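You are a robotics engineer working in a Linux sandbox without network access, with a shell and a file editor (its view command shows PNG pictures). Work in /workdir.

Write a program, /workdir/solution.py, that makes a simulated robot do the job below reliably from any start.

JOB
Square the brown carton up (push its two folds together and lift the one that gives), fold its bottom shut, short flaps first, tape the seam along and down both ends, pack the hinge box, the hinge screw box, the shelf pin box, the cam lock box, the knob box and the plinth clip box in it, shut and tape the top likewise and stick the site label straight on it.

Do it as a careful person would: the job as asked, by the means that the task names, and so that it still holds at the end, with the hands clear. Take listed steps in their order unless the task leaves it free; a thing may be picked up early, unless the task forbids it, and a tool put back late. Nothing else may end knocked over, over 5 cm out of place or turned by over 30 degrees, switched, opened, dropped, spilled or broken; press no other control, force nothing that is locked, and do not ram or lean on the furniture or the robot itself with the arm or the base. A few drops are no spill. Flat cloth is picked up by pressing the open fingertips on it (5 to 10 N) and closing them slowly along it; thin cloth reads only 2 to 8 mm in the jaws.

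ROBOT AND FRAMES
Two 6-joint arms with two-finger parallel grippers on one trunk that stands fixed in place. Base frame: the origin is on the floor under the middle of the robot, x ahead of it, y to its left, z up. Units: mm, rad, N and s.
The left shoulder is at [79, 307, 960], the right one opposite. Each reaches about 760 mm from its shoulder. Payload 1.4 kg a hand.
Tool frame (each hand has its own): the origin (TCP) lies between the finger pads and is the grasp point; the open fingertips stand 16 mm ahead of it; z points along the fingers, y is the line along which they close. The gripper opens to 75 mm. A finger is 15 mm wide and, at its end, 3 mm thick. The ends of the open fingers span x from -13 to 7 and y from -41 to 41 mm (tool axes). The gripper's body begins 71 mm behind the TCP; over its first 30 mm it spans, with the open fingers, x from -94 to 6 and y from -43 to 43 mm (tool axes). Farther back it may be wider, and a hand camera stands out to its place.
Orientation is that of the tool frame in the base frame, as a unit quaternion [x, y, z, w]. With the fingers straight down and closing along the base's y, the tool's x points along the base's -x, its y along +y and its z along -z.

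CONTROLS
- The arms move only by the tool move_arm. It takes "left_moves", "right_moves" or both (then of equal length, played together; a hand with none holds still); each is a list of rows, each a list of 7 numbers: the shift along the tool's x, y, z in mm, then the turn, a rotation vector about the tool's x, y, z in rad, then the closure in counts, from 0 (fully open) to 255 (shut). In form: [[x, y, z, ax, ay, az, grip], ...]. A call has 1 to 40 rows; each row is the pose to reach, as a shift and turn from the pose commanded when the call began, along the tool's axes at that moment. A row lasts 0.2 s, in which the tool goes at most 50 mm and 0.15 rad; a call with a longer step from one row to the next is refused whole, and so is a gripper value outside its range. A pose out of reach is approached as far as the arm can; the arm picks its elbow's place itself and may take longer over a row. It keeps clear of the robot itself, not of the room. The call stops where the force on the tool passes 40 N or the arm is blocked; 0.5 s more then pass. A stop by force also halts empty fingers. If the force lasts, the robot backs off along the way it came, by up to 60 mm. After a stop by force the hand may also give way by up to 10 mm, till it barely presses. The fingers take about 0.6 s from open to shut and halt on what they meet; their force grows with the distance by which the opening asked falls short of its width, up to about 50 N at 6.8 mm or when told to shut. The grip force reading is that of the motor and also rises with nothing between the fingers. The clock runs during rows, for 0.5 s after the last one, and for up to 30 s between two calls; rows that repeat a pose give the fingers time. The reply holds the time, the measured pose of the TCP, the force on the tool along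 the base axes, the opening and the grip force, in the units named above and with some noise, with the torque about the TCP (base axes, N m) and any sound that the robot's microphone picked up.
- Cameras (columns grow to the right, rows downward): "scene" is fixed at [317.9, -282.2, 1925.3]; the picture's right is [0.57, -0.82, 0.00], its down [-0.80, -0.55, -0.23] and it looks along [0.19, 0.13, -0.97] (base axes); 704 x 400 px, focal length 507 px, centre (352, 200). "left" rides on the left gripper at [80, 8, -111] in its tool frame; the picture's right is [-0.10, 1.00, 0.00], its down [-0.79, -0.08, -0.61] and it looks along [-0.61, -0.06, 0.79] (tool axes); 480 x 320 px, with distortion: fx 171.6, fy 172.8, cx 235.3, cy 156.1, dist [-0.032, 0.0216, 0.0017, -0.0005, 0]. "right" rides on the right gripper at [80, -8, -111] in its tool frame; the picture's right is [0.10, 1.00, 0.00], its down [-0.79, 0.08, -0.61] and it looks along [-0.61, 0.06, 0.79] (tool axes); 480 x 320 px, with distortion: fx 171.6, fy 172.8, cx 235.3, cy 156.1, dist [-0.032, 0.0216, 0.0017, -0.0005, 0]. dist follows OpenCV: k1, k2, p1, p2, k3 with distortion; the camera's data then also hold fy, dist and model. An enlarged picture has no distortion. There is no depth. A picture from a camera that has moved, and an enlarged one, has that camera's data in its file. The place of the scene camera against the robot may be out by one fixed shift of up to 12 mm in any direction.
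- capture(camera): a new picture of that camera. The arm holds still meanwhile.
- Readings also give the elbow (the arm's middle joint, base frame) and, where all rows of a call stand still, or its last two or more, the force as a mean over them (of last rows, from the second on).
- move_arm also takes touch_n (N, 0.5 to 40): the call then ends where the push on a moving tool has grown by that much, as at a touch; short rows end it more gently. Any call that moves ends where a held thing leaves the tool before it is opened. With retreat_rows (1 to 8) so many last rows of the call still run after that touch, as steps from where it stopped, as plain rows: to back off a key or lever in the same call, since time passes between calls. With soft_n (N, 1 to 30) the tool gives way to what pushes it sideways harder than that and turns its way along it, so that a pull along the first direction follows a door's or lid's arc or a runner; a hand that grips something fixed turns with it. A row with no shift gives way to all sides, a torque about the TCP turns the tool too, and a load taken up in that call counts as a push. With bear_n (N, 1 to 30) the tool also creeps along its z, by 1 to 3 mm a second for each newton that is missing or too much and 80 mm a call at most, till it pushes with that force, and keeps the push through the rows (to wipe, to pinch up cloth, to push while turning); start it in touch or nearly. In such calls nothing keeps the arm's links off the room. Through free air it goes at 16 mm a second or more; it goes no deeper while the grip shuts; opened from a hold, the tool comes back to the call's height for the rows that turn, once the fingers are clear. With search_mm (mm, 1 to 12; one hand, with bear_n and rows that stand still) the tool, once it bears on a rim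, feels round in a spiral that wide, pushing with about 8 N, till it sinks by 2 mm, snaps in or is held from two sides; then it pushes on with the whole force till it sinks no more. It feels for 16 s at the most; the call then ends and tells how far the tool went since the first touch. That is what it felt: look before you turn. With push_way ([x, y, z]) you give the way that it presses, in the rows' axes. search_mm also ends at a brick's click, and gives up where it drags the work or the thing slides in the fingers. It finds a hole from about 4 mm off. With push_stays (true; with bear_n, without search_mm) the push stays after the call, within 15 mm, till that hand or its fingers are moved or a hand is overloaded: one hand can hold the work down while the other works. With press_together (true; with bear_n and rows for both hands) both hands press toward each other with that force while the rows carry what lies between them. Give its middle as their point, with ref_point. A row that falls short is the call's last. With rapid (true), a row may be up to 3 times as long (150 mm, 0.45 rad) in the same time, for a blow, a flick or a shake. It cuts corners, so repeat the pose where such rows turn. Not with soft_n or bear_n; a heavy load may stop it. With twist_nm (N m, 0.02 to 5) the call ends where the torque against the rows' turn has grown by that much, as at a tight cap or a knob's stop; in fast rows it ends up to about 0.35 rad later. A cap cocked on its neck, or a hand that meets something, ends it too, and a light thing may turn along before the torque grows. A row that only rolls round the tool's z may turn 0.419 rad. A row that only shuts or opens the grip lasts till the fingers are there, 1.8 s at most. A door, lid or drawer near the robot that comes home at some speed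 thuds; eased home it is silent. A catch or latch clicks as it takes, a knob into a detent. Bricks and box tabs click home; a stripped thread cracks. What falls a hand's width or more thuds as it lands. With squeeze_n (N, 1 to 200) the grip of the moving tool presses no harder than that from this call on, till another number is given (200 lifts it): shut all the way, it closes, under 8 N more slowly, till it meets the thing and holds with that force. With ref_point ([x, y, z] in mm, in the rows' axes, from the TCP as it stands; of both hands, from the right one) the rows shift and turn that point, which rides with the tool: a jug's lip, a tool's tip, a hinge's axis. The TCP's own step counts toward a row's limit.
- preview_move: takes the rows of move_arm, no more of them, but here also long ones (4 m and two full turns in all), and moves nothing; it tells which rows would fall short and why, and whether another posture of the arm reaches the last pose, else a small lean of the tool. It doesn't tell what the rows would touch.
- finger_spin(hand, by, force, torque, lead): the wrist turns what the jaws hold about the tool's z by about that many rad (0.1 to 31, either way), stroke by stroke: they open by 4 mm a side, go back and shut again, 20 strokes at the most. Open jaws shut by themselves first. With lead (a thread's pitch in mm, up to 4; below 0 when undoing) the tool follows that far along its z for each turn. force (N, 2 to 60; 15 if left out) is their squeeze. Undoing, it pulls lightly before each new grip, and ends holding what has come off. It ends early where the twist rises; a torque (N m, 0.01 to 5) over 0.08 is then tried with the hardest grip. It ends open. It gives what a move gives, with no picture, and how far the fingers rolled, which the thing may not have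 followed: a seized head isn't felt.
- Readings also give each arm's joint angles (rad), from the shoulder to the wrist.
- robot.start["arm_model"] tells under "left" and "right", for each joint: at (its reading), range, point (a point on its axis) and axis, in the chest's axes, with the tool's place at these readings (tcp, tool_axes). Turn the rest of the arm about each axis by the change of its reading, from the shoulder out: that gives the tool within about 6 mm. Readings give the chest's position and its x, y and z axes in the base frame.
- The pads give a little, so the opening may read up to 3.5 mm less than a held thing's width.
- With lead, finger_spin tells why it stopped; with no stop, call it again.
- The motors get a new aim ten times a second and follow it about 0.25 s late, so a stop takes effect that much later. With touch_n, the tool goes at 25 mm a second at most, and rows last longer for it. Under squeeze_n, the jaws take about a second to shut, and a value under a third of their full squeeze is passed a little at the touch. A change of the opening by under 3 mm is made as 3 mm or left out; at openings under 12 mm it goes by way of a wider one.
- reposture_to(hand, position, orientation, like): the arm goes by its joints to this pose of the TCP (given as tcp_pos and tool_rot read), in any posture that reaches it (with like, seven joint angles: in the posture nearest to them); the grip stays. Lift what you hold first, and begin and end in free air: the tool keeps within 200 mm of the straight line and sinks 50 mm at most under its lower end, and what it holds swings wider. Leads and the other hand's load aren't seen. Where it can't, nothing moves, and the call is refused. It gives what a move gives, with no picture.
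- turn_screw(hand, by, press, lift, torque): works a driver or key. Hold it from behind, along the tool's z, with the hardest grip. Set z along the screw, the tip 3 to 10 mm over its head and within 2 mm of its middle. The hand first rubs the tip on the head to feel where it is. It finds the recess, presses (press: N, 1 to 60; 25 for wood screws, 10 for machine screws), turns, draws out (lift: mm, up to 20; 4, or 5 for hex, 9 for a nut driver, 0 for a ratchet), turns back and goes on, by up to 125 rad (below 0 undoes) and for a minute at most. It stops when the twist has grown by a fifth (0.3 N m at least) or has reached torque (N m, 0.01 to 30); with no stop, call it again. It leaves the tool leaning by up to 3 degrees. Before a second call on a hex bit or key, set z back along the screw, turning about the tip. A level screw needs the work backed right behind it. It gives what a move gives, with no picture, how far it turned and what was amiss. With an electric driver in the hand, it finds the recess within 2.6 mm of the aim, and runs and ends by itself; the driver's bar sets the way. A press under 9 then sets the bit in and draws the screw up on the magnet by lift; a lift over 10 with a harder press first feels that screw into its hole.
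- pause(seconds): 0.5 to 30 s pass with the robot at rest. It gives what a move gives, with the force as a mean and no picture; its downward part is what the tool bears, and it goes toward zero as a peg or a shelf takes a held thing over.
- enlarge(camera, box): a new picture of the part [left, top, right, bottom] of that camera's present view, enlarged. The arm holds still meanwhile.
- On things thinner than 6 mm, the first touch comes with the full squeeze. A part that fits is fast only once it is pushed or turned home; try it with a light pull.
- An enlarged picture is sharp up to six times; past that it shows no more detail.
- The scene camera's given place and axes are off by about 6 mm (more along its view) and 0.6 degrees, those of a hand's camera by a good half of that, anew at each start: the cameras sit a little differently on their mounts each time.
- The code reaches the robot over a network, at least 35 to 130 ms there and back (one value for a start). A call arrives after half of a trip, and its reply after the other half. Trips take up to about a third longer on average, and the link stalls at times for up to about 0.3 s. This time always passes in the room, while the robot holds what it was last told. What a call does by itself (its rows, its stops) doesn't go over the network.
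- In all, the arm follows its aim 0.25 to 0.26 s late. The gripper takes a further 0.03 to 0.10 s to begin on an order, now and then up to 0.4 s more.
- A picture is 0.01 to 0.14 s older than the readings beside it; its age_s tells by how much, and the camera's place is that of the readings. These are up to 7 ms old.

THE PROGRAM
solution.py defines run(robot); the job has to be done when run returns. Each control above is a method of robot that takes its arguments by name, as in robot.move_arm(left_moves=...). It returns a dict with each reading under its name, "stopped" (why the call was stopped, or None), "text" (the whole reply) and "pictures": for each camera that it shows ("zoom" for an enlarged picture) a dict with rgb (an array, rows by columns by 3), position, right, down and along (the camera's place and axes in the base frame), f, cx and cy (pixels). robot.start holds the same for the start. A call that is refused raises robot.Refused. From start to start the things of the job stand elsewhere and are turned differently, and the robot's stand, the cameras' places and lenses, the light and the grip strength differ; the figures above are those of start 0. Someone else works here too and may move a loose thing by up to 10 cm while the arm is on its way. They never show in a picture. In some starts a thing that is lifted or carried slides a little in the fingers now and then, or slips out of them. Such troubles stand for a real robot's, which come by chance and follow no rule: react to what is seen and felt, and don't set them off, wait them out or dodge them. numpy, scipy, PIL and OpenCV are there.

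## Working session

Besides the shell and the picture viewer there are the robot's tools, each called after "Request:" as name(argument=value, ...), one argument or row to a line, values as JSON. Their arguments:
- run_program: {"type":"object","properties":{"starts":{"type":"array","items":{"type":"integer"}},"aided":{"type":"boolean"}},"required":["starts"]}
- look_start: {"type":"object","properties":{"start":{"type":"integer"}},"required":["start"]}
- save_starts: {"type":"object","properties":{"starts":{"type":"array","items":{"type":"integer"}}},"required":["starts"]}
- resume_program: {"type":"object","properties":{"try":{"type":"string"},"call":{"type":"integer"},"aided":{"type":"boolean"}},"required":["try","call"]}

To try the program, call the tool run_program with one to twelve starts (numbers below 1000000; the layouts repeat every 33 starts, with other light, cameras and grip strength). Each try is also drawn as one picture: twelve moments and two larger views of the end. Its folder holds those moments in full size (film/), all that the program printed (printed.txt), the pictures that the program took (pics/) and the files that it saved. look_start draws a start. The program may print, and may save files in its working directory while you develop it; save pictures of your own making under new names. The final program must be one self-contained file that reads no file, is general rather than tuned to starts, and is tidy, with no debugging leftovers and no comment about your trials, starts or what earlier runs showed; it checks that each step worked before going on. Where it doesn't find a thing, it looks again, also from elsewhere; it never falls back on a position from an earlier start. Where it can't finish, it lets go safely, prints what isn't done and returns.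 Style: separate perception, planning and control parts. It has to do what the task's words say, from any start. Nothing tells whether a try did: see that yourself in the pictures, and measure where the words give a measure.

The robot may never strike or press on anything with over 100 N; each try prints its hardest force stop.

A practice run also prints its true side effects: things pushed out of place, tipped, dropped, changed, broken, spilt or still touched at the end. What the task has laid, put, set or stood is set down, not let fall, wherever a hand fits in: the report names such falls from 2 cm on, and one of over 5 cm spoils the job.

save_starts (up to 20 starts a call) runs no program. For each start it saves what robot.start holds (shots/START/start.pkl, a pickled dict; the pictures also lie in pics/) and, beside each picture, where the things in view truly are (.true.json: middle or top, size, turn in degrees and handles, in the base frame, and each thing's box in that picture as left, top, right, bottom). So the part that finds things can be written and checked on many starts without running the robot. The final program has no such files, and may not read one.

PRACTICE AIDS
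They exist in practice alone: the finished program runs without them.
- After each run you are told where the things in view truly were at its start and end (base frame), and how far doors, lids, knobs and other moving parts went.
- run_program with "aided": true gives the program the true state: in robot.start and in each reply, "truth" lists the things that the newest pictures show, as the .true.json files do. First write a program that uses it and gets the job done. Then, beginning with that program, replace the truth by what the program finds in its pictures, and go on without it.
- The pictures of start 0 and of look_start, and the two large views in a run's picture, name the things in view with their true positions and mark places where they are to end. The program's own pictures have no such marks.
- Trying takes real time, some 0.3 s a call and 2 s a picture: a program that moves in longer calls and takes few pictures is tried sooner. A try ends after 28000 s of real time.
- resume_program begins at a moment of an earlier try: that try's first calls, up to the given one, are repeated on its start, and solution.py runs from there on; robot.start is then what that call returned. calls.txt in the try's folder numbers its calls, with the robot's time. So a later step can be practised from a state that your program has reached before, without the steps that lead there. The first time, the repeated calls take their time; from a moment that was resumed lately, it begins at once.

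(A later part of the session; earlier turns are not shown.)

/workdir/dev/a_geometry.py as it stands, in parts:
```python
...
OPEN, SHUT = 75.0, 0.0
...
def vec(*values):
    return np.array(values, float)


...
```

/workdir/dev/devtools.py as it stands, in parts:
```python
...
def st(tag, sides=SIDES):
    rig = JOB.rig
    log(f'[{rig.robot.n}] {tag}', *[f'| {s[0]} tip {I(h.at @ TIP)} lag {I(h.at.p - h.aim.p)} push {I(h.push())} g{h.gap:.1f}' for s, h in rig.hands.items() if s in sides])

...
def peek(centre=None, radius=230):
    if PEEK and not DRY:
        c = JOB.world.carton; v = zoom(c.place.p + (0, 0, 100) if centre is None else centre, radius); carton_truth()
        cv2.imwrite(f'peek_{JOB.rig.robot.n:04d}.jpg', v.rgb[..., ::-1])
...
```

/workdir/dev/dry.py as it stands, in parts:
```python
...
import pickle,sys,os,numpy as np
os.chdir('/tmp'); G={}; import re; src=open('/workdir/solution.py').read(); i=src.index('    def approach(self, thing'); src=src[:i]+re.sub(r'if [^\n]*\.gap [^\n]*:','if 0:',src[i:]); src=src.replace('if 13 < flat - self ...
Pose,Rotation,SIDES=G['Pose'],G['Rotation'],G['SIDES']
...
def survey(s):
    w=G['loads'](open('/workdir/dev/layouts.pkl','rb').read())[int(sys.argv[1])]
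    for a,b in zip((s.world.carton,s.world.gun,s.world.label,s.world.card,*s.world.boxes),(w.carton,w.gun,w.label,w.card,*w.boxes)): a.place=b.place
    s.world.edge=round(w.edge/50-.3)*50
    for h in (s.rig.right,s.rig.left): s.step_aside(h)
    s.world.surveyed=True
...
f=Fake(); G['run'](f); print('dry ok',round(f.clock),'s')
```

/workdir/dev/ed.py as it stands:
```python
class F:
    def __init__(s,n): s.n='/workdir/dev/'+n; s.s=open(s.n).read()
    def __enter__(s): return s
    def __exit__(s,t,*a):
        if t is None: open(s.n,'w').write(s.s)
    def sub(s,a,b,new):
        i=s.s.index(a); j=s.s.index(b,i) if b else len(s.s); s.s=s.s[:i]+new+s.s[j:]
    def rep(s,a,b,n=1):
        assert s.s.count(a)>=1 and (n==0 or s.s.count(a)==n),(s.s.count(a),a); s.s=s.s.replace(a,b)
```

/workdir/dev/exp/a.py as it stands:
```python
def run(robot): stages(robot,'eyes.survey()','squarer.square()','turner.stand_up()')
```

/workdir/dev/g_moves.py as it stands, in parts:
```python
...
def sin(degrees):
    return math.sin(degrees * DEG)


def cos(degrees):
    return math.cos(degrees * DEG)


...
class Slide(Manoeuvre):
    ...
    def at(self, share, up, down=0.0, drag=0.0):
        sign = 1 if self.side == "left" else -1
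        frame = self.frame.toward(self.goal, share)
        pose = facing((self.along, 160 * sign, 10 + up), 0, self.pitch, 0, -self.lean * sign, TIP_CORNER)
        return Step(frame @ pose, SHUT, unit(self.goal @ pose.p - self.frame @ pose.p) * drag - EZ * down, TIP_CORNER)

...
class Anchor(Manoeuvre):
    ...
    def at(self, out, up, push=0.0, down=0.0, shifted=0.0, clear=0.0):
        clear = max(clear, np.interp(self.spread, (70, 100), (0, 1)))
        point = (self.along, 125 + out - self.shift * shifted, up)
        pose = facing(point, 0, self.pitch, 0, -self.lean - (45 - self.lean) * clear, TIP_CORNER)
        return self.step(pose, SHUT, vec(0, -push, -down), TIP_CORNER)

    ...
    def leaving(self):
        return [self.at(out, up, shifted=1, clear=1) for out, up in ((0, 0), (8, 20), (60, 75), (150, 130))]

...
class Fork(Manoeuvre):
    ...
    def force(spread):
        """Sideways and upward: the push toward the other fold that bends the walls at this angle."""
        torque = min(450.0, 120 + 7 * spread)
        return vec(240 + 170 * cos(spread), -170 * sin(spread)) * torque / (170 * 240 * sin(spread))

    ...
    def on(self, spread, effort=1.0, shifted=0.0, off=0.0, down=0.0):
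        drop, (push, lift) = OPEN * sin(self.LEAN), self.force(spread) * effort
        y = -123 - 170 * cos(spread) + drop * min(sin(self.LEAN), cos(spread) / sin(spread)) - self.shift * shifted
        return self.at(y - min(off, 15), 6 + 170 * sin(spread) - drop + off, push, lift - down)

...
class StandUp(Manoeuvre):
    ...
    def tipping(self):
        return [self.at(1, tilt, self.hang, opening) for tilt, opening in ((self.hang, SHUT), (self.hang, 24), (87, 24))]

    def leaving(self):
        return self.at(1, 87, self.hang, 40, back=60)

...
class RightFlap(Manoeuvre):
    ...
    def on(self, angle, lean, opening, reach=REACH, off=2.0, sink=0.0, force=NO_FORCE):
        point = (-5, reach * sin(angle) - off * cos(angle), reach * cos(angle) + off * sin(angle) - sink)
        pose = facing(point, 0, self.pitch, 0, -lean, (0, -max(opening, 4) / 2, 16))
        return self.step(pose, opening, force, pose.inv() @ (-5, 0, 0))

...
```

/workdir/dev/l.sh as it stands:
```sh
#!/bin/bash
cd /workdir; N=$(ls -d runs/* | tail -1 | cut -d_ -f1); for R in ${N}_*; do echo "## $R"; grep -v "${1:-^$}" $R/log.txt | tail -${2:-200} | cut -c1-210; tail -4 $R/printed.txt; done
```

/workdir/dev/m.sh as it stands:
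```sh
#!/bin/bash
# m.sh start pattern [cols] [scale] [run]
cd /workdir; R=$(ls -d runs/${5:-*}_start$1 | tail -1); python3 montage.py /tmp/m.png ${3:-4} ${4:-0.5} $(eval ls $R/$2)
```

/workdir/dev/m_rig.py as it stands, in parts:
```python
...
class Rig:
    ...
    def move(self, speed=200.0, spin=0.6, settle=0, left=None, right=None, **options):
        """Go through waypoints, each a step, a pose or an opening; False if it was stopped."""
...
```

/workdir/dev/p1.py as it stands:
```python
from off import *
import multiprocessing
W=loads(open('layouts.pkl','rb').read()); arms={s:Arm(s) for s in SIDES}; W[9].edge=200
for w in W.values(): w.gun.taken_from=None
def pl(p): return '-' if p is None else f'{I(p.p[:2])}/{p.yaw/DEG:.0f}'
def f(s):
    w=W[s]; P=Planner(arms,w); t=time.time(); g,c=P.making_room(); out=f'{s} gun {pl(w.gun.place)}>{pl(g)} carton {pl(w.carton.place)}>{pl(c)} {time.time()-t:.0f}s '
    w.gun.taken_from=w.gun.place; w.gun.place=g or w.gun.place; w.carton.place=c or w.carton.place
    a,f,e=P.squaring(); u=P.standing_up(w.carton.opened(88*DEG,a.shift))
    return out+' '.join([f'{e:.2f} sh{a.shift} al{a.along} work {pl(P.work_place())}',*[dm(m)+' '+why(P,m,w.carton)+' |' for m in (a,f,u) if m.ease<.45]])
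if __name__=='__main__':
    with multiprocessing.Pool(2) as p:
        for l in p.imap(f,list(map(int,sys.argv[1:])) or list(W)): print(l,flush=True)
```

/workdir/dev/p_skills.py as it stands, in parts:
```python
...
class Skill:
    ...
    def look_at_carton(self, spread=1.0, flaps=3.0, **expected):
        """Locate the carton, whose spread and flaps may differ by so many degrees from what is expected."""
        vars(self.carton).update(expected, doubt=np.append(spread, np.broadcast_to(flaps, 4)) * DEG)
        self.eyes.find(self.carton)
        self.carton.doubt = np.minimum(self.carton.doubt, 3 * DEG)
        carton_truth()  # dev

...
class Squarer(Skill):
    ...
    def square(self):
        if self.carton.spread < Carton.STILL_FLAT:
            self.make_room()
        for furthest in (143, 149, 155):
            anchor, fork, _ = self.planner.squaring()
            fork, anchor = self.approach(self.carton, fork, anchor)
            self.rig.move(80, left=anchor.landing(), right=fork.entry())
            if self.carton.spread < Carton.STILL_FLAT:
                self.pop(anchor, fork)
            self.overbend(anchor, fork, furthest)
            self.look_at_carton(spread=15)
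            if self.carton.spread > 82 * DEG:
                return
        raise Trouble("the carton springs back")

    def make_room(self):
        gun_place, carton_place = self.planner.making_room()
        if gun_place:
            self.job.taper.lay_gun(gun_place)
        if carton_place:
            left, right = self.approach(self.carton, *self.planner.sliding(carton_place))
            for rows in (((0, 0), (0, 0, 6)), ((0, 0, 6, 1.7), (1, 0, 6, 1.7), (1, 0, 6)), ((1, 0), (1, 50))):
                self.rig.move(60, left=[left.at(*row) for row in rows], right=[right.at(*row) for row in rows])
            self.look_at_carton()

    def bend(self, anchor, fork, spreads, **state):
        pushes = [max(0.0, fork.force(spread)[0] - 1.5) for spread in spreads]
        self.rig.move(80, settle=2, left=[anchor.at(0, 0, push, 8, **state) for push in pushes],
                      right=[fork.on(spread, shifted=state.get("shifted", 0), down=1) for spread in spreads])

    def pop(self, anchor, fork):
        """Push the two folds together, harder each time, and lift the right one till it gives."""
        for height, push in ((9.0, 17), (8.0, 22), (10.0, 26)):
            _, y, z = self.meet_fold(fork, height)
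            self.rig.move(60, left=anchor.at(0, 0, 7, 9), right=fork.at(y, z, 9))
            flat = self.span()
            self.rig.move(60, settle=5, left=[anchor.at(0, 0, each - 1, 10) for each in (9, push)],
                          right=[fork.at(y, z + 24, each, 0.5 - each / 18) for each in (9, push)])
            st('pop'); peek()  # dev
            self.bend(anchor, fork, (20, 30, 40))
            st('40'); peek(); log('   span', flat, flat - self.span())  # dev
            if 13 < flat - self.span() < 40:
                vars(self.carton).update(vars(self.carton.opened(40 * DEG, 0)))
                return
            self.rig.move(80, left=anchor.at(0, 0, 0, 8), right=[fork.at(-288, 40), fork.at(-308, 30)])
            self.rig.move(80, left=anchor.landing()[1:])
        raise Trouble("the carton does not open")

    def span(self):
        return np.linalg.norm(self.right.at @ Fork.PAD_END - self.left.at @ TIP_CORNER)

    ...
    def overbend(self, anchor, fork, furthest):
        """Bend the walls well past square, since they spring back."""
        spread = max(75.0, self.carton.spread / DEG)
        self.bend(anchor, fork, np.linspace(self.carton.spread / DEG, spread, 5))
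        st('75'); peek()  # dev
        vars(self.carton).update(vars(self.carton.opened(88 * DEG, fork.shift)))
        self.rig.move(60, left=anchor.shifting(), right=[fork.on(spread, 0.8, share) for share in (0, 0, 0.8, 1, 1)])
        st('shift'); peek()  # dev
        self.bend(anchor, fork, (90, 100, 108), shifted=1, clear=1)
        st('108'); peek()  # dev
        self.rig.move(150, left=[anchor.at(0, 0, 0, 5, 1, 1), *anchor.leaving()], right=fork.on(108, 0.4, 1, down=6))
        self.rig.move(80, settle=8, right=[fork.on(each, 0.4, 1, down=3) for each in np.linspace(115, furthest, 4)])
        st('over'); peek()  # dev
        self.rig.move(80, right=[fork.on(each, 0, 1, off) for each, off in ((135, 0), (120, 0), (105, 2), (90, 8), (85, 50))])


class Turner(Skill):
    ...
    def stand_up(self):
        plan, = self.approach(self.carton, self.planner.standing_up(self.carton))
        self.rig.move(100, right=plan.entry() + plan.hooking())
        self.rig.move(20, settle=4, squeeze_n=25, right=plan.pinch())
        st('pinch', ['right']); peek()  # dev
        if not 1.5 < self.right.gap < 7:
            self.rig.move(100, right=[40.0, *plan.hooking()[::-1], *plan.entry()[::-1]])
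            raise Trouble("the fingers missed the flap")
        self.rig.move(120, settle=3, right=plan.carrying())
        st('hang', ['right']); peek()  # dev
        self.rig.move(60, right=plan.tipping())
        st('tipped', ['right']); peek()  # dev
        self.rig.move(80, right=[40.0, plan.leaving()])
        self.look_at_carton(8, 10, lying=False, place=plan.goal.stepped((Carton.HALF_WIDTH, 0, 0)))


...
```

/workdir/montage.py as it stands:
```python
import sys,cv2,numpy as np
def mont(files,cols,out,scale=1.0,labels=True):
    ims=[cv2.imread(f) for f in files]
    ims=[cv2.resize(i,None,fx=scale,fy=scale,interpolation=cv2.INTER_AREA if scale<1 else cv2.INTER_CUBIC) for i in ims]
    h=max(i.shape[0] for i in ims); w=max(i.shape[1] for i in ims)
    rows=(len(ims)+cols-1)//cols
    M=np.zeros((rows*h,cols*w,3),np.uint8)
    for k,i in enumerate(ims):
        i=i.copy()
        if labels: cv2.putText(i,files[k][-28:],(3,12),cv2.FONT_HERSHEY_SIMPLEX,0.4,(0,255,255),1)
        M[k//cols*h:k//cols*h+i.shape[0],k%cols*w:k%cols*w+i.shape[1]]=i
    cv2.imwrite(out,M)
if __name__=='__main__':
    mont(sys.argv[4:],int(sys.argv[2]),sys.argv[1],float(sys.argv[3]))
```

View /workdir/start0/pics/000_scene.png

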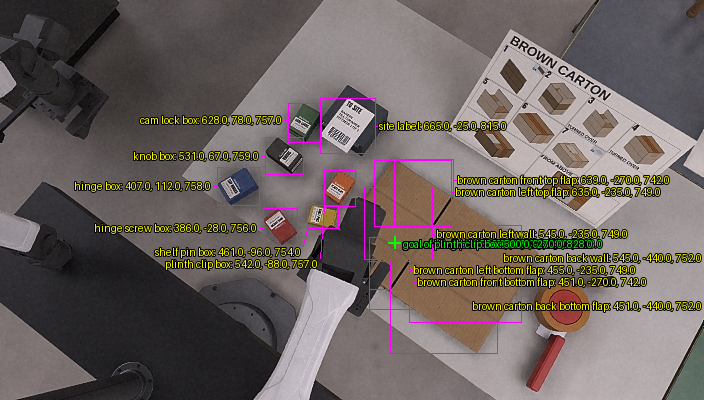

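```bash
cd /workdir/dev; cat > /tmp/e.py <<'EOF'
import sys; sys.path.insert(0,'/workdir/dev')
from ed import F
with F('g_moves.py') as f:
    f.rep('''        torque = min(450.0, 120 + 7 * spread)
        return vec(240 + 170 * cos(spread), -170 * sin(spread)) * torque / (170 * 240 * sin(spread))''',
'''        torque = np.interp(spread, (12, 20, 30, 45), (380, 560, 560, 450))
        return vec(240 + 170 * cos(spread), -170 * sin(spread)) * torque / (170 * 240 * sin(spread))''')
with F('p_skills.py') as f:
    f.rep('''            self.bend(anchor, fork, (20, 30, 40))
''','''            self.bend(anchor, fork, (13, 16, 20))
            st('20'); peek()  # dev
            self.bend(anchor, fork, (25, 30, 40))
''')
EOF
python3 /tmp/e.py; python3 build.py exp/a.py; export OMP_NUM_THREADS=1; timeout 300 python3 dry.py 18; cat p1.py
```

```text
plan GunCarry(75) 1.00
plan Slide(80 10 -40) 1.00
plan Slide(80 10 0) 1.00
plan Fork(88) 1.00
plan Anchor(65 22) 0.95
plan StandUp(30 75 -90) -1.00
TROUBLE the right hand has no room for its work
dry ok 65 s
from off import *
W=loads(open('layouts.pkl','rb').read()); arms={s:Arm(s) for s in SIDES}; W[9].edge=200
for w in W.values(): w.gun.taken_from=None
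def pl(p): return '-' if p is None else f'{I(p.p[:2])}/{p.yaw/DEG:.0f}'
def f(s):
    w=W[s]; P=Planner(arms,w); t=time.time(); g,c=P.making_room(); out=f'{s} gun {pl(w.gun.place)}>{pl(g)} carton {pl(w.carton.place)}>{pl(c)} {time.time()-t:.0f}s '
    w.gun.taken_from=w.gun.place; w.gun.place=g or w.gun.place; w.carton.place=c or w.carton.place
    a,f,e=P.squaring(); u=P.standing_up(w.carton.opened(88*DEG,a.shift))
    return out+' '.join([f'{e:.2f} sh{a.shift} al{a.along} work {pl(P.work_place())}',*[dm(m)+' '+why(P,m,w.carton)+' |' for m in (a,f,u) if m.ease<.45]])
if __name__=='__main__':
    with multiprocessing.Pool(2) as p:
        for l in p.imap(f,list(map(int,sys.argv[1:])) or list(W)): print(l,flush=True)
```

Request:
run_program(
  starts=[0,7],
  aided=true,
)

```text
start 0: the program ran to its end; ended at 180 s after 105 calls; force stops 0; side effects: site pins is still touched; picture: runs/055_start0/film.png
truly, at the start (base frame, mm): hinge box middle [407.0, 112.0, 758.0], turned -112.0 degrees; brown carton inside top [500.0, -270.0, 828.0], turned -90.0 degrees; hinge screw box middle [386.0, -28.0, 756.0], turned 164.0 degrees; shelf pin box middle [461.0, -96.0, 754.0], turned -159.0 degrees; cam lock box middle [628.0, 78.0, 757.0], turned -86.0 degrees; knob box middle [531.0, 67.0, 759.0], turned -2.0 degrees; plinth clip box middle [542.0, -88.0, 757.0], turned -89.0 degrees; site label middle [665.0, -25.0, 815.0], turned -90.0 degrees; brown carton left bottom flap middle [455.0, -235.0, 749.0], turned to 0.0 degrees (shut 90.0, open 0.0); brown carton front bottom flap middle [451.0, -270.0, 742.0], turned to 0.0 degrees (shut 90.0, open 0.0); brown carton left wall middle [545.0, -235.0, 749.0], turned to 2.0 degrees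 (shut 90.0, open 0.0); brown carton back bottom flap middle [451.0, -440.0, 752.0], turned to 0.0 degrees (shut 90.0, open 0.0); brown carton back wall middle [545.0, -440.0, 752.0], turned to 178.0 degrees (shut 90.0, open 0.0); brown carton left top flap middle [635.0, -235.0, 749.0], turned to 0.0 degrees (shut 90.0, open 0.0); brown carton front top flap middle [639.0, -270.0, 742.0], turned to 0.0 degrees (shut 90.0, open 0.0)
truly, at the end (base frame, mm): brown carton middle [530.0, -261.0, 742.0], turned -91.0 degrees; hinge box middle [407.0, 112.0, 758.0], turned -112.0 degrees; brown carton inside top [486.0, -261.0, 828.0], turned -91.0 degrees; hinge screw box middle [386.0, -28.0, 756.0], turned 164.0 degrees; shelf pin box middle [459.0, -92.0, 754.0], turned -157.0 degrees; cam lock box middle [628.0, 78.0, 757.0], turned -86.0 degrees; knob box middle [531.0, 67.0, 759.0], turned -2.0 degrees; plinth clip box middle [542.0, -88.0, 757.0], turned -89.0 degrees; site label middle [665.0, -25.0, 815.0], turned -90.0 degrees; brown carton right wall middle [528.0, -466.0, 752.0], turned to 7.1 degrees (shut 90.0, open 0.0); brown carton left wall middle [531.0, -225.0, 756.0], turned to 7.1 degrees (shut 90.0, open 0.0); brown carton left bottom flap middle [441.0, -224.0, 756.0], turned to 0.0 degrees (shut 90.0, open 0.0); brown carton right bottom flap middle [438.0, -465.0, 752.0], turned to -0.0 degrees (shut 90.0, open 0.0); brown carton back wall middle [529.0, -430.0, 767.0], turned to 172.9 degrees (shut 90.0, open 0.0); brown carton back bottom flap middle [435.0, -429.0, 767.0], turned to 0.0 degrees (shut 90.0, open 0.0); brown carton right top flap middle [618.0, -467.0, 752.0], turned to -0.0 degrees (shut 90.0, open 0.0)
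truly, parts that move: brown carton left bottom flap turns from 90 (shut) to 0 (open) degrees: 0 at the start, 0 to 0 on the way, 0 at the end; brown carton front bottom flap turns from 90 (shut) to 0 (open) degrees: 0 at the start, 0 to 0 on the way, 0 at the end; brown carton left wall turns from 90 (shut) to 0 (open) degrees: 2 at the start, 2 to 33.5 on the way, 7.1 at the end; brown carton back bottom flap turns from 90 (shut) to 0 (open) degrees: 0 at the start, 0 to 0 on the way, 0 at the end; brown carton back wall turns from 90 (shut) to 0 (open) degrees: 178 at the start, 146.5 to 178 on the way, 172.9 at the end; brown carton left top flap turns from 90 (shut) to 0 (open) degrees: 0 at the start, 0 to 0 on the way, 0 at the end; brown carton front top flap turns from 90 (shut) to 0 (open) degrees: 0 at the start, 0 to 0 on the way, 0 at the end; brown carton back top flap turns from 90 (shut) to 0 (open) degrees: 0 at the start, 0 to 0 on the way, 0 at the end

start 7: the program ran to its end; ended at 220 s after 140 calls; force stops 0; side effects: none; picture: runs/055_start7/film.png
truly, at the start (base frame, mm): brown carton middle [411.0, -120.0, 742.0], turned -90.0 degrees; hinge box middle [405.0, 319.0, 758.0], turned -64.0 degrees; brown carton inside top [366.0, -120.0, 828.0], turned -90.0 degrees; hinge screw box middle [342.0, 158.0, 756.0], turned 165.0 degrees; shelf pin box middle [289.0, 64.0, 754.0], turned 177.0 degrees; cam lock box middle [524.0, 317.0, 757.0], turned -144.0 degrees; knob box middle [295.0, 280.0, 759.0], turned 122.0 degrees; plinth clip box middle [437.0, 108.0, 757.0], turned -72.0 degrees; site label middle [580.0, 127.0, 815.0], turned -111.0 degrees; brown carton left bottom flap middle [321.0, -84.0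, 749.0], turned to 0.0 degrees (shut 90.0, open 0.0); brown carton front bottom flap middle [317.0, -119.0, 742.0], turned to 0.0 degrees (shut 90.0, open 0.0); brown carton left wall middle [411.0, -85.0, 749.0], turned to 2.0 degrees (shut 90.0, open 0.0); brown carton back bottom flap middle [316.0, -289.0, 752.0], turned to 0.0 degrees (shut 90.0, open 0.0); brown carton left top flap middle [501.0, -86.0, 749.0], turned to 0.0 degrees (shut 90.0, open 0.0); brown carton front top flap middle [505.0, -121.0, 742.0], turned to 0.0 degrees (shut 90.0, open 0.0); brown carton back wall middle [410.0, -290.0, 752.0], turned to 178.0 degrees (shut 90.0, open 0.0)
truly, at the end (base frame, mm): brown carton middle [361.0, -298.0, 876.0], turned -63.0 degrees; hinge box middle [405.0, 319.0, 758.0], turned -64.0 degrees; brown carton inside top [438.0, -258.0, 921.0], turned -63.0 degrees; hinge screw box middle [342.0, 158.0, 756.0], turned 165.0 degrees; shelf pin box middle [289.0, 64.0, 754.0], turned 177.0 degrees; cam lock box middle [524.0, 317.0, 757.0], turned -144.0 degrees; knob box middle [295.0, 280.0, 759.0], turned 122.0 degrees; plinth clip box middle [437.0, 108.0, 757.0], turned -72.0 degrees; site label middle [580.0, 127.0, 815.0], turned -111.0 degrees; brown carton back bottom flap middle [523.0, -236.0, 970.0], turned to -0.3 degrees (shut 90.0, open 0.0); brown carton right bottom flap middle [498.0, -376.0, 966.0], turned to 0.0 degrees (shut 90.0, open 0.0); brown carton left bottom flap middle [387.0, -159.0, 966.0], turned to -0.0 degrees (shut 90.0, open 0.0); brown carton back wall middle [523.0, -236.0, 876.0], turned to 96.6 degrees (shut 90.0, open 0.0); brown carton front bottom flap middle [361.0, -298.0, 970.0], turned to 0.2 degrees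 (shut 90.0, open 0.0); label feeder middle [604.0, 118.0, 777.0], turned -111.0 degrees; brown carton right wall middle [498.0, -375.0, 876.0], turned to 83.4 degrees (shut 90.0, open 0.0)
truly, parts that move: brown carton left bottom flap turns from 90 (shut) to 0 (open) degrees: 0 at the start, 0 to 0 on the way, -0 at the end; brown carton front bottom flap turns from 90 (shut) to 0 (open) degrees: 0 at the start, 0 to 0.3 on the way, 0.2 at the end; brown carton left wall turns from 90 (shut) to 0 (open) degrees: 2 at the start, 2 to 135 on the way, 83.4 at the end; brown carton back bottom flap turns from 90 (shut) to 0 (open) degrees: 0 at the start, -1.4 to 0 on the way, -0.3 at the end; brown carton left top flap turns from 90 (shut) to 0 (open) degrees: 0 at the start, 0 to 1.9 on the way, 1.3 at the end; brown carton front top flap turns from 90 (shut) to 0 (open) degrees: 0 at the start, 0 to 0 on the way, 0 at the end; brown carton back wall turns from 90 (shut) to 0 (open) degrees: 178 at the start, 45 to 178 on the way, 96.6 at the end; brown carton back top flap turns from 90 (shut) to 0 (open) degrees: 0 at the start, 0 to 0 on the way, 0 at the end
```

```bash
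cd /workdir; dev/l.sh '^$' 40; dev/m.sh 7 'peek_*.jpg' 4 0.5
```

```text
## runs/055_start0
== checkpoint survey call 63 t105
plan Fork(64) 1.00
plan Anchor(55 22) 0.97
[68]  saw carton by srl [0.7, 0.81, 0.81, 0.81] at 545,-352/-0 moved -1,0/0.1 spread 3 flaps 0,0,0,0
[74] pop | l tip 513,-146,744 lag 56,65,9 push 0,-15,-9 g0.0 | r tip 508,-500,788 lag 24,-103,-6 push 0,16,-1 g75.0
    truth: carton 548,-262,742 yaw -92.0 tilt 0, bw 170, lw 10
[76] 20 | l tip 513,-145,745 lag 46,65,-1 push 0,-14,-8 g0.0 | r tip 503,-500,787 lag 25,-103,-8 push 0,16,0 g75.0
    truth: carton 546,-262,742 yaw -93.0 tilt 0, bw 170, lw 10
[78] 40 | l tip 515,-140,742 lag 35,4,38 push 0,-5,-8 g0.0 | r tip 510,-484,841 lag 14,-53,2 push -1,8,0 g75.0
    truth: carton 548,-261,742 yaw -91.0 tilt 0, bw 150, lw 30
   span 398.23 9.64
[86] pop | l tip 511,-148,744 lag 66,96,-17 push 0,-20,-9 g0.0 | r tip 512,-495,794 lag 38,-131,-6 push 0,21,-3 g75.0
    truth: carton 534,-260,742 yaw -89.0 tilt 0, bw 165, lw 15
[88] 20 | l tip 512,-145,743 lag 45,65,-2 push 0,-14,-7 g0.0 | r tip 510,-497,794 lag 31,-101,-1 push -1,16,-1 g75.0
    truth: carton 533,-260,742 yaw -89.0 tilt 0, bw 165, lw 15
[90] 40 | l tip 514,-140,741 lag 34,4,37 push 0,-5,-8 g0.0 | r tip 511,-480,841 lag 15,-50,2 push -1,7,0 g75.0
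    truth: carton 533,-259,742 yaw -89.0 tilt 0, bw 147, lw 33
   span 396.97 11.44
[98] pop | l tip 508,-149,743 lag 75,119,-39 push 0,-24,-9 g0.0 | r tip 511,-492,799 lag 44,-151,-11 push 1,25,-4 g75.0
    truth: carton 532,-260,742 yaw -90.0 tilt 0, bw 164, lw 16
[100] 20 | l tip 510,-146,742 lag 43,64,-3 push 0,-14,-7 g0.0 | r tip 509,-498,793 lag 30,-102,-2 push -1,16,-1 g75.0
    truth: carton 531,-260,742 yaw -90.0 tilt 0, bw 166, lw 14
[102] 40 | l tip 512,-142,740 lag 32,3,36 push 0,-5,-7 g0.0 | r tip 509,-480,843 lag 13,-49,3 push 0,8,-1 g75.0
    truth: carton 531,-261,742 yaw -90.0 tilt 0, bw 146, lw 34
   span 397.07 12.98
TROUBLE the carton does not open
## runs/055_start7
[88] 20 | l tip 416,10,743 lag 2,59,-9 push 1,-15,-9 g0.0 | r tip 404,-349,793 lag 36,-74,-9 push -1,15,0 g74.9
    truth: carton 408,-110,742 yaw -92.0 tilt 0, bw 166, lw 14
[90] 40 | l tip 416,13,742 lag 7,13,17 push 0,-7,-9 g0.0 | r tip 407,-331,845 lag 16,-36,0 push -1,8,-1 g74.9
    truth: carton 408,-111,742 yaw -92.0 tilt 0, bw 146, lw 34
   span 403.82 14.05
[92] 75 | l tip 417,14,742 lag 11,-5,24 push 0,-3,-9 g0.0 | r tip 411,-238,907 lag 10,-9,7 push 0,3,-3 g74.9
    truth: carton 409,-113,743 yaw -92.0 tilt 0, bw 105, lw 75
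[94] shift | l tip 418,-35,742 lag 9,-1,20 push 0,-5,-6 g0.0 | r tip 411,-286,906 lag 7,-6,4 push 0,2,-1 g74.9
    truth: carton 409,-159,743 yaw -92.0 tilt 0, bw 106, lw 74
[96] 108 | l tip 418,-34,741 lag 16,-14,37 push 0,-3,-9 g0.0 | r tip 412,-201,906 lag 10,-3,9 push 0,1,-4 g74.9
    truth: carton 409,-160,743 yaw -92.0 tilt 1, bw 73, lw 107
[99] over | l tip 417,111,868 lag -1,2,-3 push 0,0,0 g0.0 | r tip 418,-136,861 lag 19,5,28 push 4,3,-12 g74.9
    truth: carton 417,-152,742 yaw -91.0 tilt 0, bw 45, lw 135, rw 135
[104]  saw carton by srl [0.41, 0.68, 0.82, 0.68] at 412,-171/-1 moved 0,-2/-0.8 spread 82 flaps 0,-2,1,-3
    truth: carton 411,-161,742 yaw -91.0 tilt 0, bw 99, lw 81, rw 81
plan Fork(80) 1.00
plan Anchor(85 22) 0.86
[109]  saw carton by srl [0.43, 0.98, 0.98, 0.97] at 411,-171/-1 moved 0,0/-0.1 spread 81 flaps 1,-2,0,-2
[111] 75 | l tip 419,-30,741 lag 13,-12,30 push 0,-3,-9 g0.0 | r tip 409,-259,909 lag 3,-4,6 push 0,1,-3 g74.9
    truth: carton 411,-161,742 yaw -91.0 tilt 0, bw 95, lw 85, rw 85
[113] shift | l tip 418,-62,742 lag 7,-11,21 push 0,0,-4 g0.0 | r tip 409,-280,910 lag 2,2,4 push 0,0,-2 g74.9
    truth: carton 409,-190,742 yaw -91.0 tilt 0, bw 92, lw 88, rw 88
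[115] 108 | l tip 420,-60,741 lag 16,-23,39 push 0,0,-7 g0.0 | r tip 408,-218,899 lag 1,-4,3 push 0,1,-2 g74.9
    truth: carton 409,-191,742 yaw -91.0 tilt 0, bw 68, ltf 2, lw 112, rw 112
[118] over | l tip 423,94,864 lag 1,2,-7 push 0,1,2 g0.0 | r tip 412,-163,860 lag 5,-9,41 push 5,7,-22 g74.9
    truth: carton 413,-184,742 yaw -92.0 tilt 0, bw 45, lw 135, rw 135
[123]  saw carton by srl [0.4, 0.86, 0.86, 0.86] at 413,-183/-1 moved 2,3/-0.4 spread 90 flaps 0,-1,1,-3
    truth: carton 412,-184,742 yaw -92.0 tilt 0, bw 90, lw 90, rw 90
== checkpoint square call 124 t198
plan StandUp(30 70 -90) 1.00
[128]  saw carton by srl [0.42, 0.75, 0.75, 0.75] at 413,-183/-1 moved 0,0/0.0 spread 90 flaps 0,0,0,-4
[130] pinch | r tip 433,-182,1006 lag 0,0,-2 push -1,0,1 g3.1
    truth: carton 426,-183,809 yaw -93.0 tilt 30, bw 92, lw 88, rw 88
[132] hang | r tip 455,-255,1032 lag -2,1,-4 push 0,0,1 g3.1
    truth: carton 330,-302,882 yaw -69.0 tilt 69, bw 92, lw 88, rw 88
[134] tipped | r tip 539,-224,988 lag -1,-1,2 push 1,0,-1 g24.2
    truth: carton 363,-296,885 yaw -63.0 tilt 93, bw 97, lw 83, rw 83
[139]  saw carton by srl [0.3, 0.67, 0.67, 0.43] at 445,-264/28 moved -15,-9/5.7 spread 84 flaps 0,0,-3,0
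    truth: carton 361,-298,876 yaw -63.0 tilt 90, bw 97, rw 83
== checkpoint stand_up call 140 t220
```

```bash
cd /workdir/dev; cat > /tmp/e.py <<'EOF'
import sys; sys.path.insert(0,'/workdir/dev')
from ed import F
with F('g_moves.py') as f:
    f.rep('''        torque = np.interp(spread, (12, 20, 30, 45), (380, 560, 560, 450))''','''        torque = np.interp(spread, (30, 45), (560, 450))''')
    f.rep('''        return [self.at(1, tilt, self.hang, opening) for tilt, opening in ((self.hang, SHUT), (self.hang, 24), (87, 24))]''',
'''        rows = (self.hang, SHUT), (self.hang, 24), (82, 36), (85, 50)
        return [self.at(1, tilt, self.hang, opening) for tilt, opening in rows]''')
    f.rep('self.at(1, 87, self.hang, 40, back=60)','self.at(1, 85, self.hang, 50, back=60)')
with F('p_skills.py') as f:
    f.rep('''            self.bend(anchor, fork, (13, 16, 20))
            st('20'); peek()  # dev
            self.bend(anchor, fork, (25, 30, 40))
''','''            self.bend(anchor, fork, (20, 28, 36, 45))
''')
    f.rep('13 < flat - self.span() < 40','8 < flat - self.span() < 45')
    f.rep('''            self.look_at_carton()

''','''            self.look_at_carton(place=carton_place)

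''')
    f.rep("for furthest in (143, 149, 155):","for furthest in (141, 143, 147):")
    f.rep("self.rig.move(80, settle=8, right=[fork.on(each","self.rig.move(80, settle=30, right=[fork.on(each")
    f.rep("right=[40.0, plan.leaving()]","right=plan.leaving()")
with F('dry.py') as f: f.rep('13 < flat - self.span() < 40','8 < flat - self.span() < 45')
EOF
python3 /tmp/e.py; cd ../dev_old/exp; cat lib2.py lib3.py lib4.py g1.py g4.py
```

```text
def g(mm): return int(np.clip(255-3.4*mm,0,255))
def flap_point(K,o,half,a,r=60,off=5,shift=0):
    a*=DEG; return K@(o*(half-r*math.sin(a)+off*math.cos(a))+EZ*(r*math.cos(a)+off*math.sin(a))+shift)
def short_flaps(rig,B,K,look):
    BB=B+[Block(K.stepped((0,0,-47)),(190,270,272))]; sg=-1
    def R(a,lean,gap,r=56,off=2,dz=0):
        return tipat(flap_point(K,sg*EY,122,a,r,off,vec(-5,0,dz)),K.R@turn(EX,sg*lean*DEG)@hand((0,0,0),0,75).R).stepped((0,-sg*max(gap,4)/2,0)),g(gap)
    def S(y,z,gap,f=0,fy=0):
        p=tipat(K@(-15,sg*(122-y),z),K.R@hand((0,0,0),0,np.interp(z,(20,70),(85,75))).R); return pushing('right',p.stepped((0,sg*gap/2,0)),K.R@vec(0,fy,-f),p@TIP),g(gap)
    def L(y,z,pitch,fy=0,fz=0):
        p=tipat(K@(0,122-y,z),K.R@hand((0,0,0),-85,pitch).R); return pushing('left',p,K.R@vec(0,-fy,-fz),p@TIP)
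    rig.travel('right',R(0,0,50,100,25)[0],BB,g(50)); rig.move(right=R(0,0,50,56,25),speed=100)
    rig.move(right=R(0,0,0),settle=4,squeeze_n=25)
    rig.move(right=[R(a,a,0,dz=-min(6,a/2)) for a in (10,20,30,40,52)],speed=60,spin=.4)
    rig.travel('left',L(-30,-15,25),BB,SHUT); rig.move(left=L(-6,-15,25),speed=60)
    rig.move(right=[R(54,52,gp,dz=-6) for gp in (12,25,40,50)]+[R(65,30,50,dz=-8),R(80,10,50,dz=-10),R(100,0,50,dz=-12)],speed=60); look('100')
    rig.move(right=[R(75,0,50),R(40,0,50,80),S(38,78,70),S(38,20,70,2),S(40,-26,70,7),S(44,-26,52,7)],speed=80); look('straddle')
    rig.move(left=[L(-15,0,25),L(-15,65,25)])
    rig.move(left=[L(-4,65,25),L(12,63,25,3.5,1),L(35,57,25,4,2),L(55,42,30,3,3)],right=[S(44,-26,52,7,f) for f in (0,3.5,4,3)],speed=60); look('left50')
    rig.move(left=[L(66,20,42,1.5,4),L(62,0,58,0,4),L(52,-28,60,-2,4)],right=[S(44,-26,52,7,f) for f in (1.5,0,-2)],speed=60); look('left120')
    rig.move(left=[L(38,-42,62,-3,4),L(24,-50,64,-4,3),L(14,-52,66,-5,2)],right=[S(y,-28,gp,f,fy) for y,gp,f,fy in ((32,38,7,-3),(22,26,6,-4),(14,18,4,-5))],speed=30,settle=3); look('deep')
    rig.move(left=[L(35,-40,62),L(60,0,58),L(50,50,50),L(-30,80,45)],right=[S(25,-26,40),S(38,-20,70),S(38,20,70),S(38,98,70)],speed=100); look('back')
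def top_truth(rig,end='bottom'):
    rig.capture('scene'); T=rig.robot.truth
    if DRY: return Pose.flat(396,-200,927,0)
    t=T[f'brown carton front {end} flap']; a=vec(*t['axis']); a*=np.sign(a[1]); w=T['brown carton left wall']['now']*DEG
    K=Pose.flat(*t['pivot'],math.atan2(-a[0],a[1])); sg=1 if end=='bottom' else -1
    K=K.stepped((87*sg,-87*sg*math.cos(w),0)); log('   K',K.p,K.yaw/DEG,f'brown carton front {end} flap' in rig.robot.fresh)
    return K
def crease_long(rig,B,K,o,look,tilt=12):
    BB=B+[Block(K.stepped((0,0,-51)),(190,250,272))]
    def P(a,f=0,out=0):
        p=K@Pose((87*o,0,0),turn(EY,-o*a*DEG))@hand((0,97+out,68),-90,tilt); return pushing('left',p,-EZ*f)
    log('plan',[joint_room('left',P(a,f,out))/DEG for a,f,out in ((0,0,60),(0,10,0),(78,10,0),(36,0,60))])
    rig.travel('left',P(0,0,60),BB,g(40)); rig.move(left=P(0),speed=100)
    rig.move(left=SHUT,settle=4,squeeze_n=35); look('pinch')
    rig.move(left=[P(0,8)]+[P(a,10) for a in range(10,81,10)],speed=80,settle=2); look('80')
    rig.move(left=[P(a,f) for a,f in ((70,8),(60,5),(50,2),(40,0))],speed=80)
    rig.move(left=[g(30),g(30),P(38,0,60)],speed=100); look('out')
def pressing(K,z,f=0,x=0,y=70,h=-75,pitch=15,gap=45):
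    p=(K@hand((0,0,0),h,pitch)).moved(K.R@vec(x,y,z+2)).stepped((-7,0,-16)); return pushing('left',p,-EZ*f,p@(7,0,-10 if pitch<8 else 16)),g(gap)
def press_long(rig,B,K,look):
    BB=B+[Block(K.stepped((0,0,-56)),(190,250,262))]
    H=lambda z,f=0: pressing(K,z,f,12,55,-65,3,75)
    rig.travel('left',H(95)[0],BB,OPEN)
    rig.move(left=[H(70),H(55,6),H(35,10),pressing(K,20,11,5,60,-72,6,60),pressing(K,0,13),pressing(K,0,19)],speed=80,settle=1); look('pressed')
def gun_at(K,held,y,z,th,fy=0,fz=0,x=0):
    h=math.cos(th*DEG)*EY+math.sin(th*DEG)*EZ
    G=(K@Pose.aimed((x,y,z),-EX,-h)).stepped((-137,56,0)); tool=G@held.inv(); roller=G@(137,-56,0); W=EZ*4.5
    return pushing('right',tool,W+K.R@vec(0,fy,fz),roller,np.cross(G@(10,0,0)-roller,W))
def gun_log(rig,K,held):
    G=K.inv()@rig.at['right']@held; r=G@(137,-56,0)
    s='right'; q=arm_joints(s,rig.at[s]); dq=arm_joints(s,rig.aim[s])-q; pts,ax,_=arm_chain(s,q); w=vec(1,1,1,4,4,4)
    tau=dq*JOINT_STIFFNESS-np.cross(ax,K@G@(10,0,0)-pts)@(EZ*4.5)
    f=K.R.T@np.linalg.lstsq(np.cross(ax,K@r-pts)*w[:,None],tau*w,rcond=None)[0]
    t=rig.robot.truth.get('red tape gun')
    log('    roller',I(r),'th',round(math.atan2(-G.R[2,0],-G.R[1,0])/DEG),'push',f, 'true-read',I(K.inv()@t['centre']-G.p) if t and 'red tape gun' in rig.robot.fresh else '')
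GUN=np.array([(31+26*math.cos(a),5.5+26*math.sin(a),0,33) for a in np.arange(6)*60*DEG]+[(137,-56,z,14) for z in (-16,0,16)]+[(100,-35,-12,20)]+[(u,-16,0,17) for u in range(-45,-170,-30)])
def slide(rig,B,K,K1,look,f=8):
    """open fingertips on the closed top"""
    BB=B+[Block(K.stepped((0,0,-90)),(182,252,186))]
    def poses(o): return [k@hand((0,0,0),0,o[0],o[1]).stepped(-TIP).moved((0,0,z)) for k in (K,K1) for z in (2,40)]
    o,e=choose('right',list(itertools.product((90,80,70),(0,))),poses,hand_balls(75),B,None,lambda o:(90-o[0])*.02); log('plan slide',o,e)
    P=poses(o); F=lambda p: pushing('right',p,-EZ*f,p@TIP)
    rig.travel('right',P[1],BB,OPEN)
    rig.move(right=[P[0],F(P[0])]+[F(P[0].toward(P[2],t)) for t in (.3,.6,1)],speed=80,spin=.4,settle=1); look('slid')
    rig.move(right=[P[2],P[3]],speed=100)
def lay_down(rig,B,K,foot,look,f=6,u=22,v=30):
    """K: closed face centre; foot: frame of the far foot edge when it is set down"""
    def hold(side,F,x,z,o,off=0,f=0,up=0):
        sg=1 if side=='left' else -1; da,p,r=o
        R=F.R@hand((0,0,0),-sg*(90-da),p,r).R
        c=vec(7*np.sign(-sg*(F.R.T@R)[1,0]),-37.5*np.sign(R[2,1]),16); at=F@(x,(124+off)*sg,z)
        return pushing(side,Pose(at-R@c,R),F.R@vec(0,-sg*f,up),at)
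    F0=K.stepped((87,0,-187))
    def piv(t): t*=DEG; a,b=-(174-u),187-v; return a*math.cos(t)+b*math.sin(t),-a*math.sin(t)+b*math.cos(t)
    path=[(F0,*piv(0)),(F0,*piv(15)),(F0,piv(25)[0],225),(foot,piv(52)[0],235),(foot,*piv(56)),(foot,*piv(70)),(foot,*piv(80)),(foot,*piv(90))]
    O={}
    for side in SIDES:
        O[side],e=choose(side,list(itertools.product((0,10,20,30),(30,40,50),(90,-90))),lambda o:[hold(side,*p,o) for p in path],hand_balls(75),B,None,lambda o:o[0]*.01); log('plan',side,O[side],e)
    def both(L,**k): return rig.move(**{s:[hold(s,*p,O[s],*a) for p,*a in L] for s in SIDES},**k)
    BB=B+[Block(K.stepped((0,0,-92)),(182,252,190))]
    for s in ('right','left'): rig.travel(s,hold(s,*path[0],O[s],35),BB,OPEN)
    both([(path[0],12),(path[0],-2),(path[0],0,f)],speed=40,settle=2); look('sq')
    both([(p,0,f,.6) for p in path[1:3]],speed=100,settle=2); look('up')
    both([(p,0,f,.6) for p in path[3:4]],speed=100,settle=2); look('hang')
    both([(p,0,f,0) for p in path[4:6]],speed=80,settle=2); look('70')
    both([(p,0,f,0) for p in path[6:]]+[(path[-1],0,f,-1)],speed=80,settle=2); look('90')
    both([(path[-1],0,0),(path[-1],40)],speed=80); look('free')
def run(robot):
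    rig,X=begin(robot); K=X['K']
    B=world7()+[Block(K.stepped((0,0,-56)),(190,250,262))]
    def look(tag,p,r=200):
        st(rig,tag,['right']); zoom(rig,p,r); log('   ',[n for n in rig.robot.fresh if 'carton' not in n])
    rig.travel('left',hand((380,150,1000),-30,45),B)
    G=Pose.flat(453,-515,769,1*DEG)
    H=G@hand((-50,-16,0),0,90)
    H=G@hand((-62,-16,0),0,75)
    rig.travel('right',H.moved((0,0,80)),B,g(55)); rig.move(right=H,speed=120,settle=1); rig.capture('right')
    rig.move(right=SHUT,settle=4,squeeze_n=200); look('shut',G.p)
    rig.move(right=H.moved((0,0,50)),speed=60,settle=4); look('lift',G.p); log(rig.force['right'],rig.moment['right']*1000); rig.capture('right')
    G2=Pose.flat(390,-520,769,60*DEG); H2=G2@G.inv()@H
    rig.move(right=[H2.moved((0,0,50)),H2.moved((0,0,2))],speed=80,settle=2); st(rig,'laid',['right'])
    rig.move(right=[g(55)]*3+[H2.moved((0,0,100))]); look('free',G2.p)
    H=G2@hand((-45,-16,0),180,100)
    rig.travel('right',H.moved((0,0,80)),B); rig.move(right=H,speed=120,settle=1); rig.capture('right')
    rig.move(right=SHUT,settle=4); look('shut',G2.p); rig.capture('right')
    held=H.inv()@G2
    rig.move(right=H.moved((0,0,70)),speed=60,settle=4); look('lift',G2.p); log(rig.force['right'],rig.moment['right']*1000); rig.capture('right')
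    P=hand((450,-470,1080),0,10)
    rig.move(right=[H.moved((0,0,170)),P],settle=4); look('hang',P.p-EZ*80); log(rig.force['right'],rig.moment['right']*1000); rig.capture('right')
    checkpoint(rig,'hang',held=held,K=K)
def run(robot):
    rig,X=begin(robot); K=X['K']; held=X['held']; rig.load['right']=placed(held,GUN)
    def look(tag,p=(410,-180,930),r=130):
        log(tag,'left',rig.force['left'],force_of(rig,'left')); zoom(rig,p,r); gun_log(rig,K,held); carton_truth(rig)
    A=lambda *a,**k: gun_at(K,held,*a,**k,x=-8)
    def F(z,f,x=64):
        c=vec(7,-37.5,16); p=(K@hand((x,75,z+2),-105,15,-60)).stepped(-c); return pushing('left',p,-EZ*f,p@c),OPEN
    for th in (45,55,65,75): log('plan',th,joint_room('left',F(0,0)[0])/DEG,[round(clearance(arm_balls('left',arm_joints('left',F(0,0)[0]),hand_balls(0)),[],arm_balls('right',arm_joints('right',A(y,z,th,0,-4.5)),rig.shape('right')))) for y,z in ((25,12),(80,12),(150,12),(140,-50))])
    rig.move(right=[A(-190,20,82),A(-140,-48,82)],speed=100)
    rig.move(right=[A(-121,-48,82),A(-121,-48,82,5.3)],speed=50,settle=1); look('touch')
    rig.move(right=[A(-121,-8,82,5.3,2)],speed=40,settle=1); look('up')
    rig.move(right=[A(-121,-4,82,0),A(-125,22,80),A(-97,22,76),A(-97,11,76),A(-97,11,76,0,-7)],speed=60,settle=1); look('corner')
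    rig.move(right=[A(-60,11,72,2,-7),A(15,11,70,2,-7)],speed=70,settle=1); look('mid')
    rig.move(left=[pressing(K,0,5),pressing(K,25,0),pressing(K,50,0,60,90,-85,15,75),F(60,0,75),F(10,0,75),F(0,0),F(0,18)],speed=120,settle=1); look('moved')
    checkpoint(rig,'moved',held=held,K=K)
    rig.move(right=[A(118,10,68,2,-6)],speed=60,settle=1); look('edge')
    rig.move(right=[A(118,10,68),A(125,20,68),A(160,15,68),A(160,-12,68),A(142,-12,68),A(142,-12,68,-5.3)],speed=60,settle=1); look('wall')
    for z in (-25,-38,-50):
        rig.move(right=[A(142,z,68,-5.3,-2)],speed=40,settle=1); look('down')
    rig.move(right=[A(142,-50,68),A(180,-40,68),A(190,90,75)],speed=80); rig.move(right=A(-260,110,90),left=[F(0,0),F(30,0),pressing(K,60,0,y=260)]); look('end'); zoom(rig,K@(0,120,-10),45); zoom(rig,K@(0,-120,-10),45)
    rig.move(left=K@hand((0,230,20),-90,0)); rig.capture('left')
```

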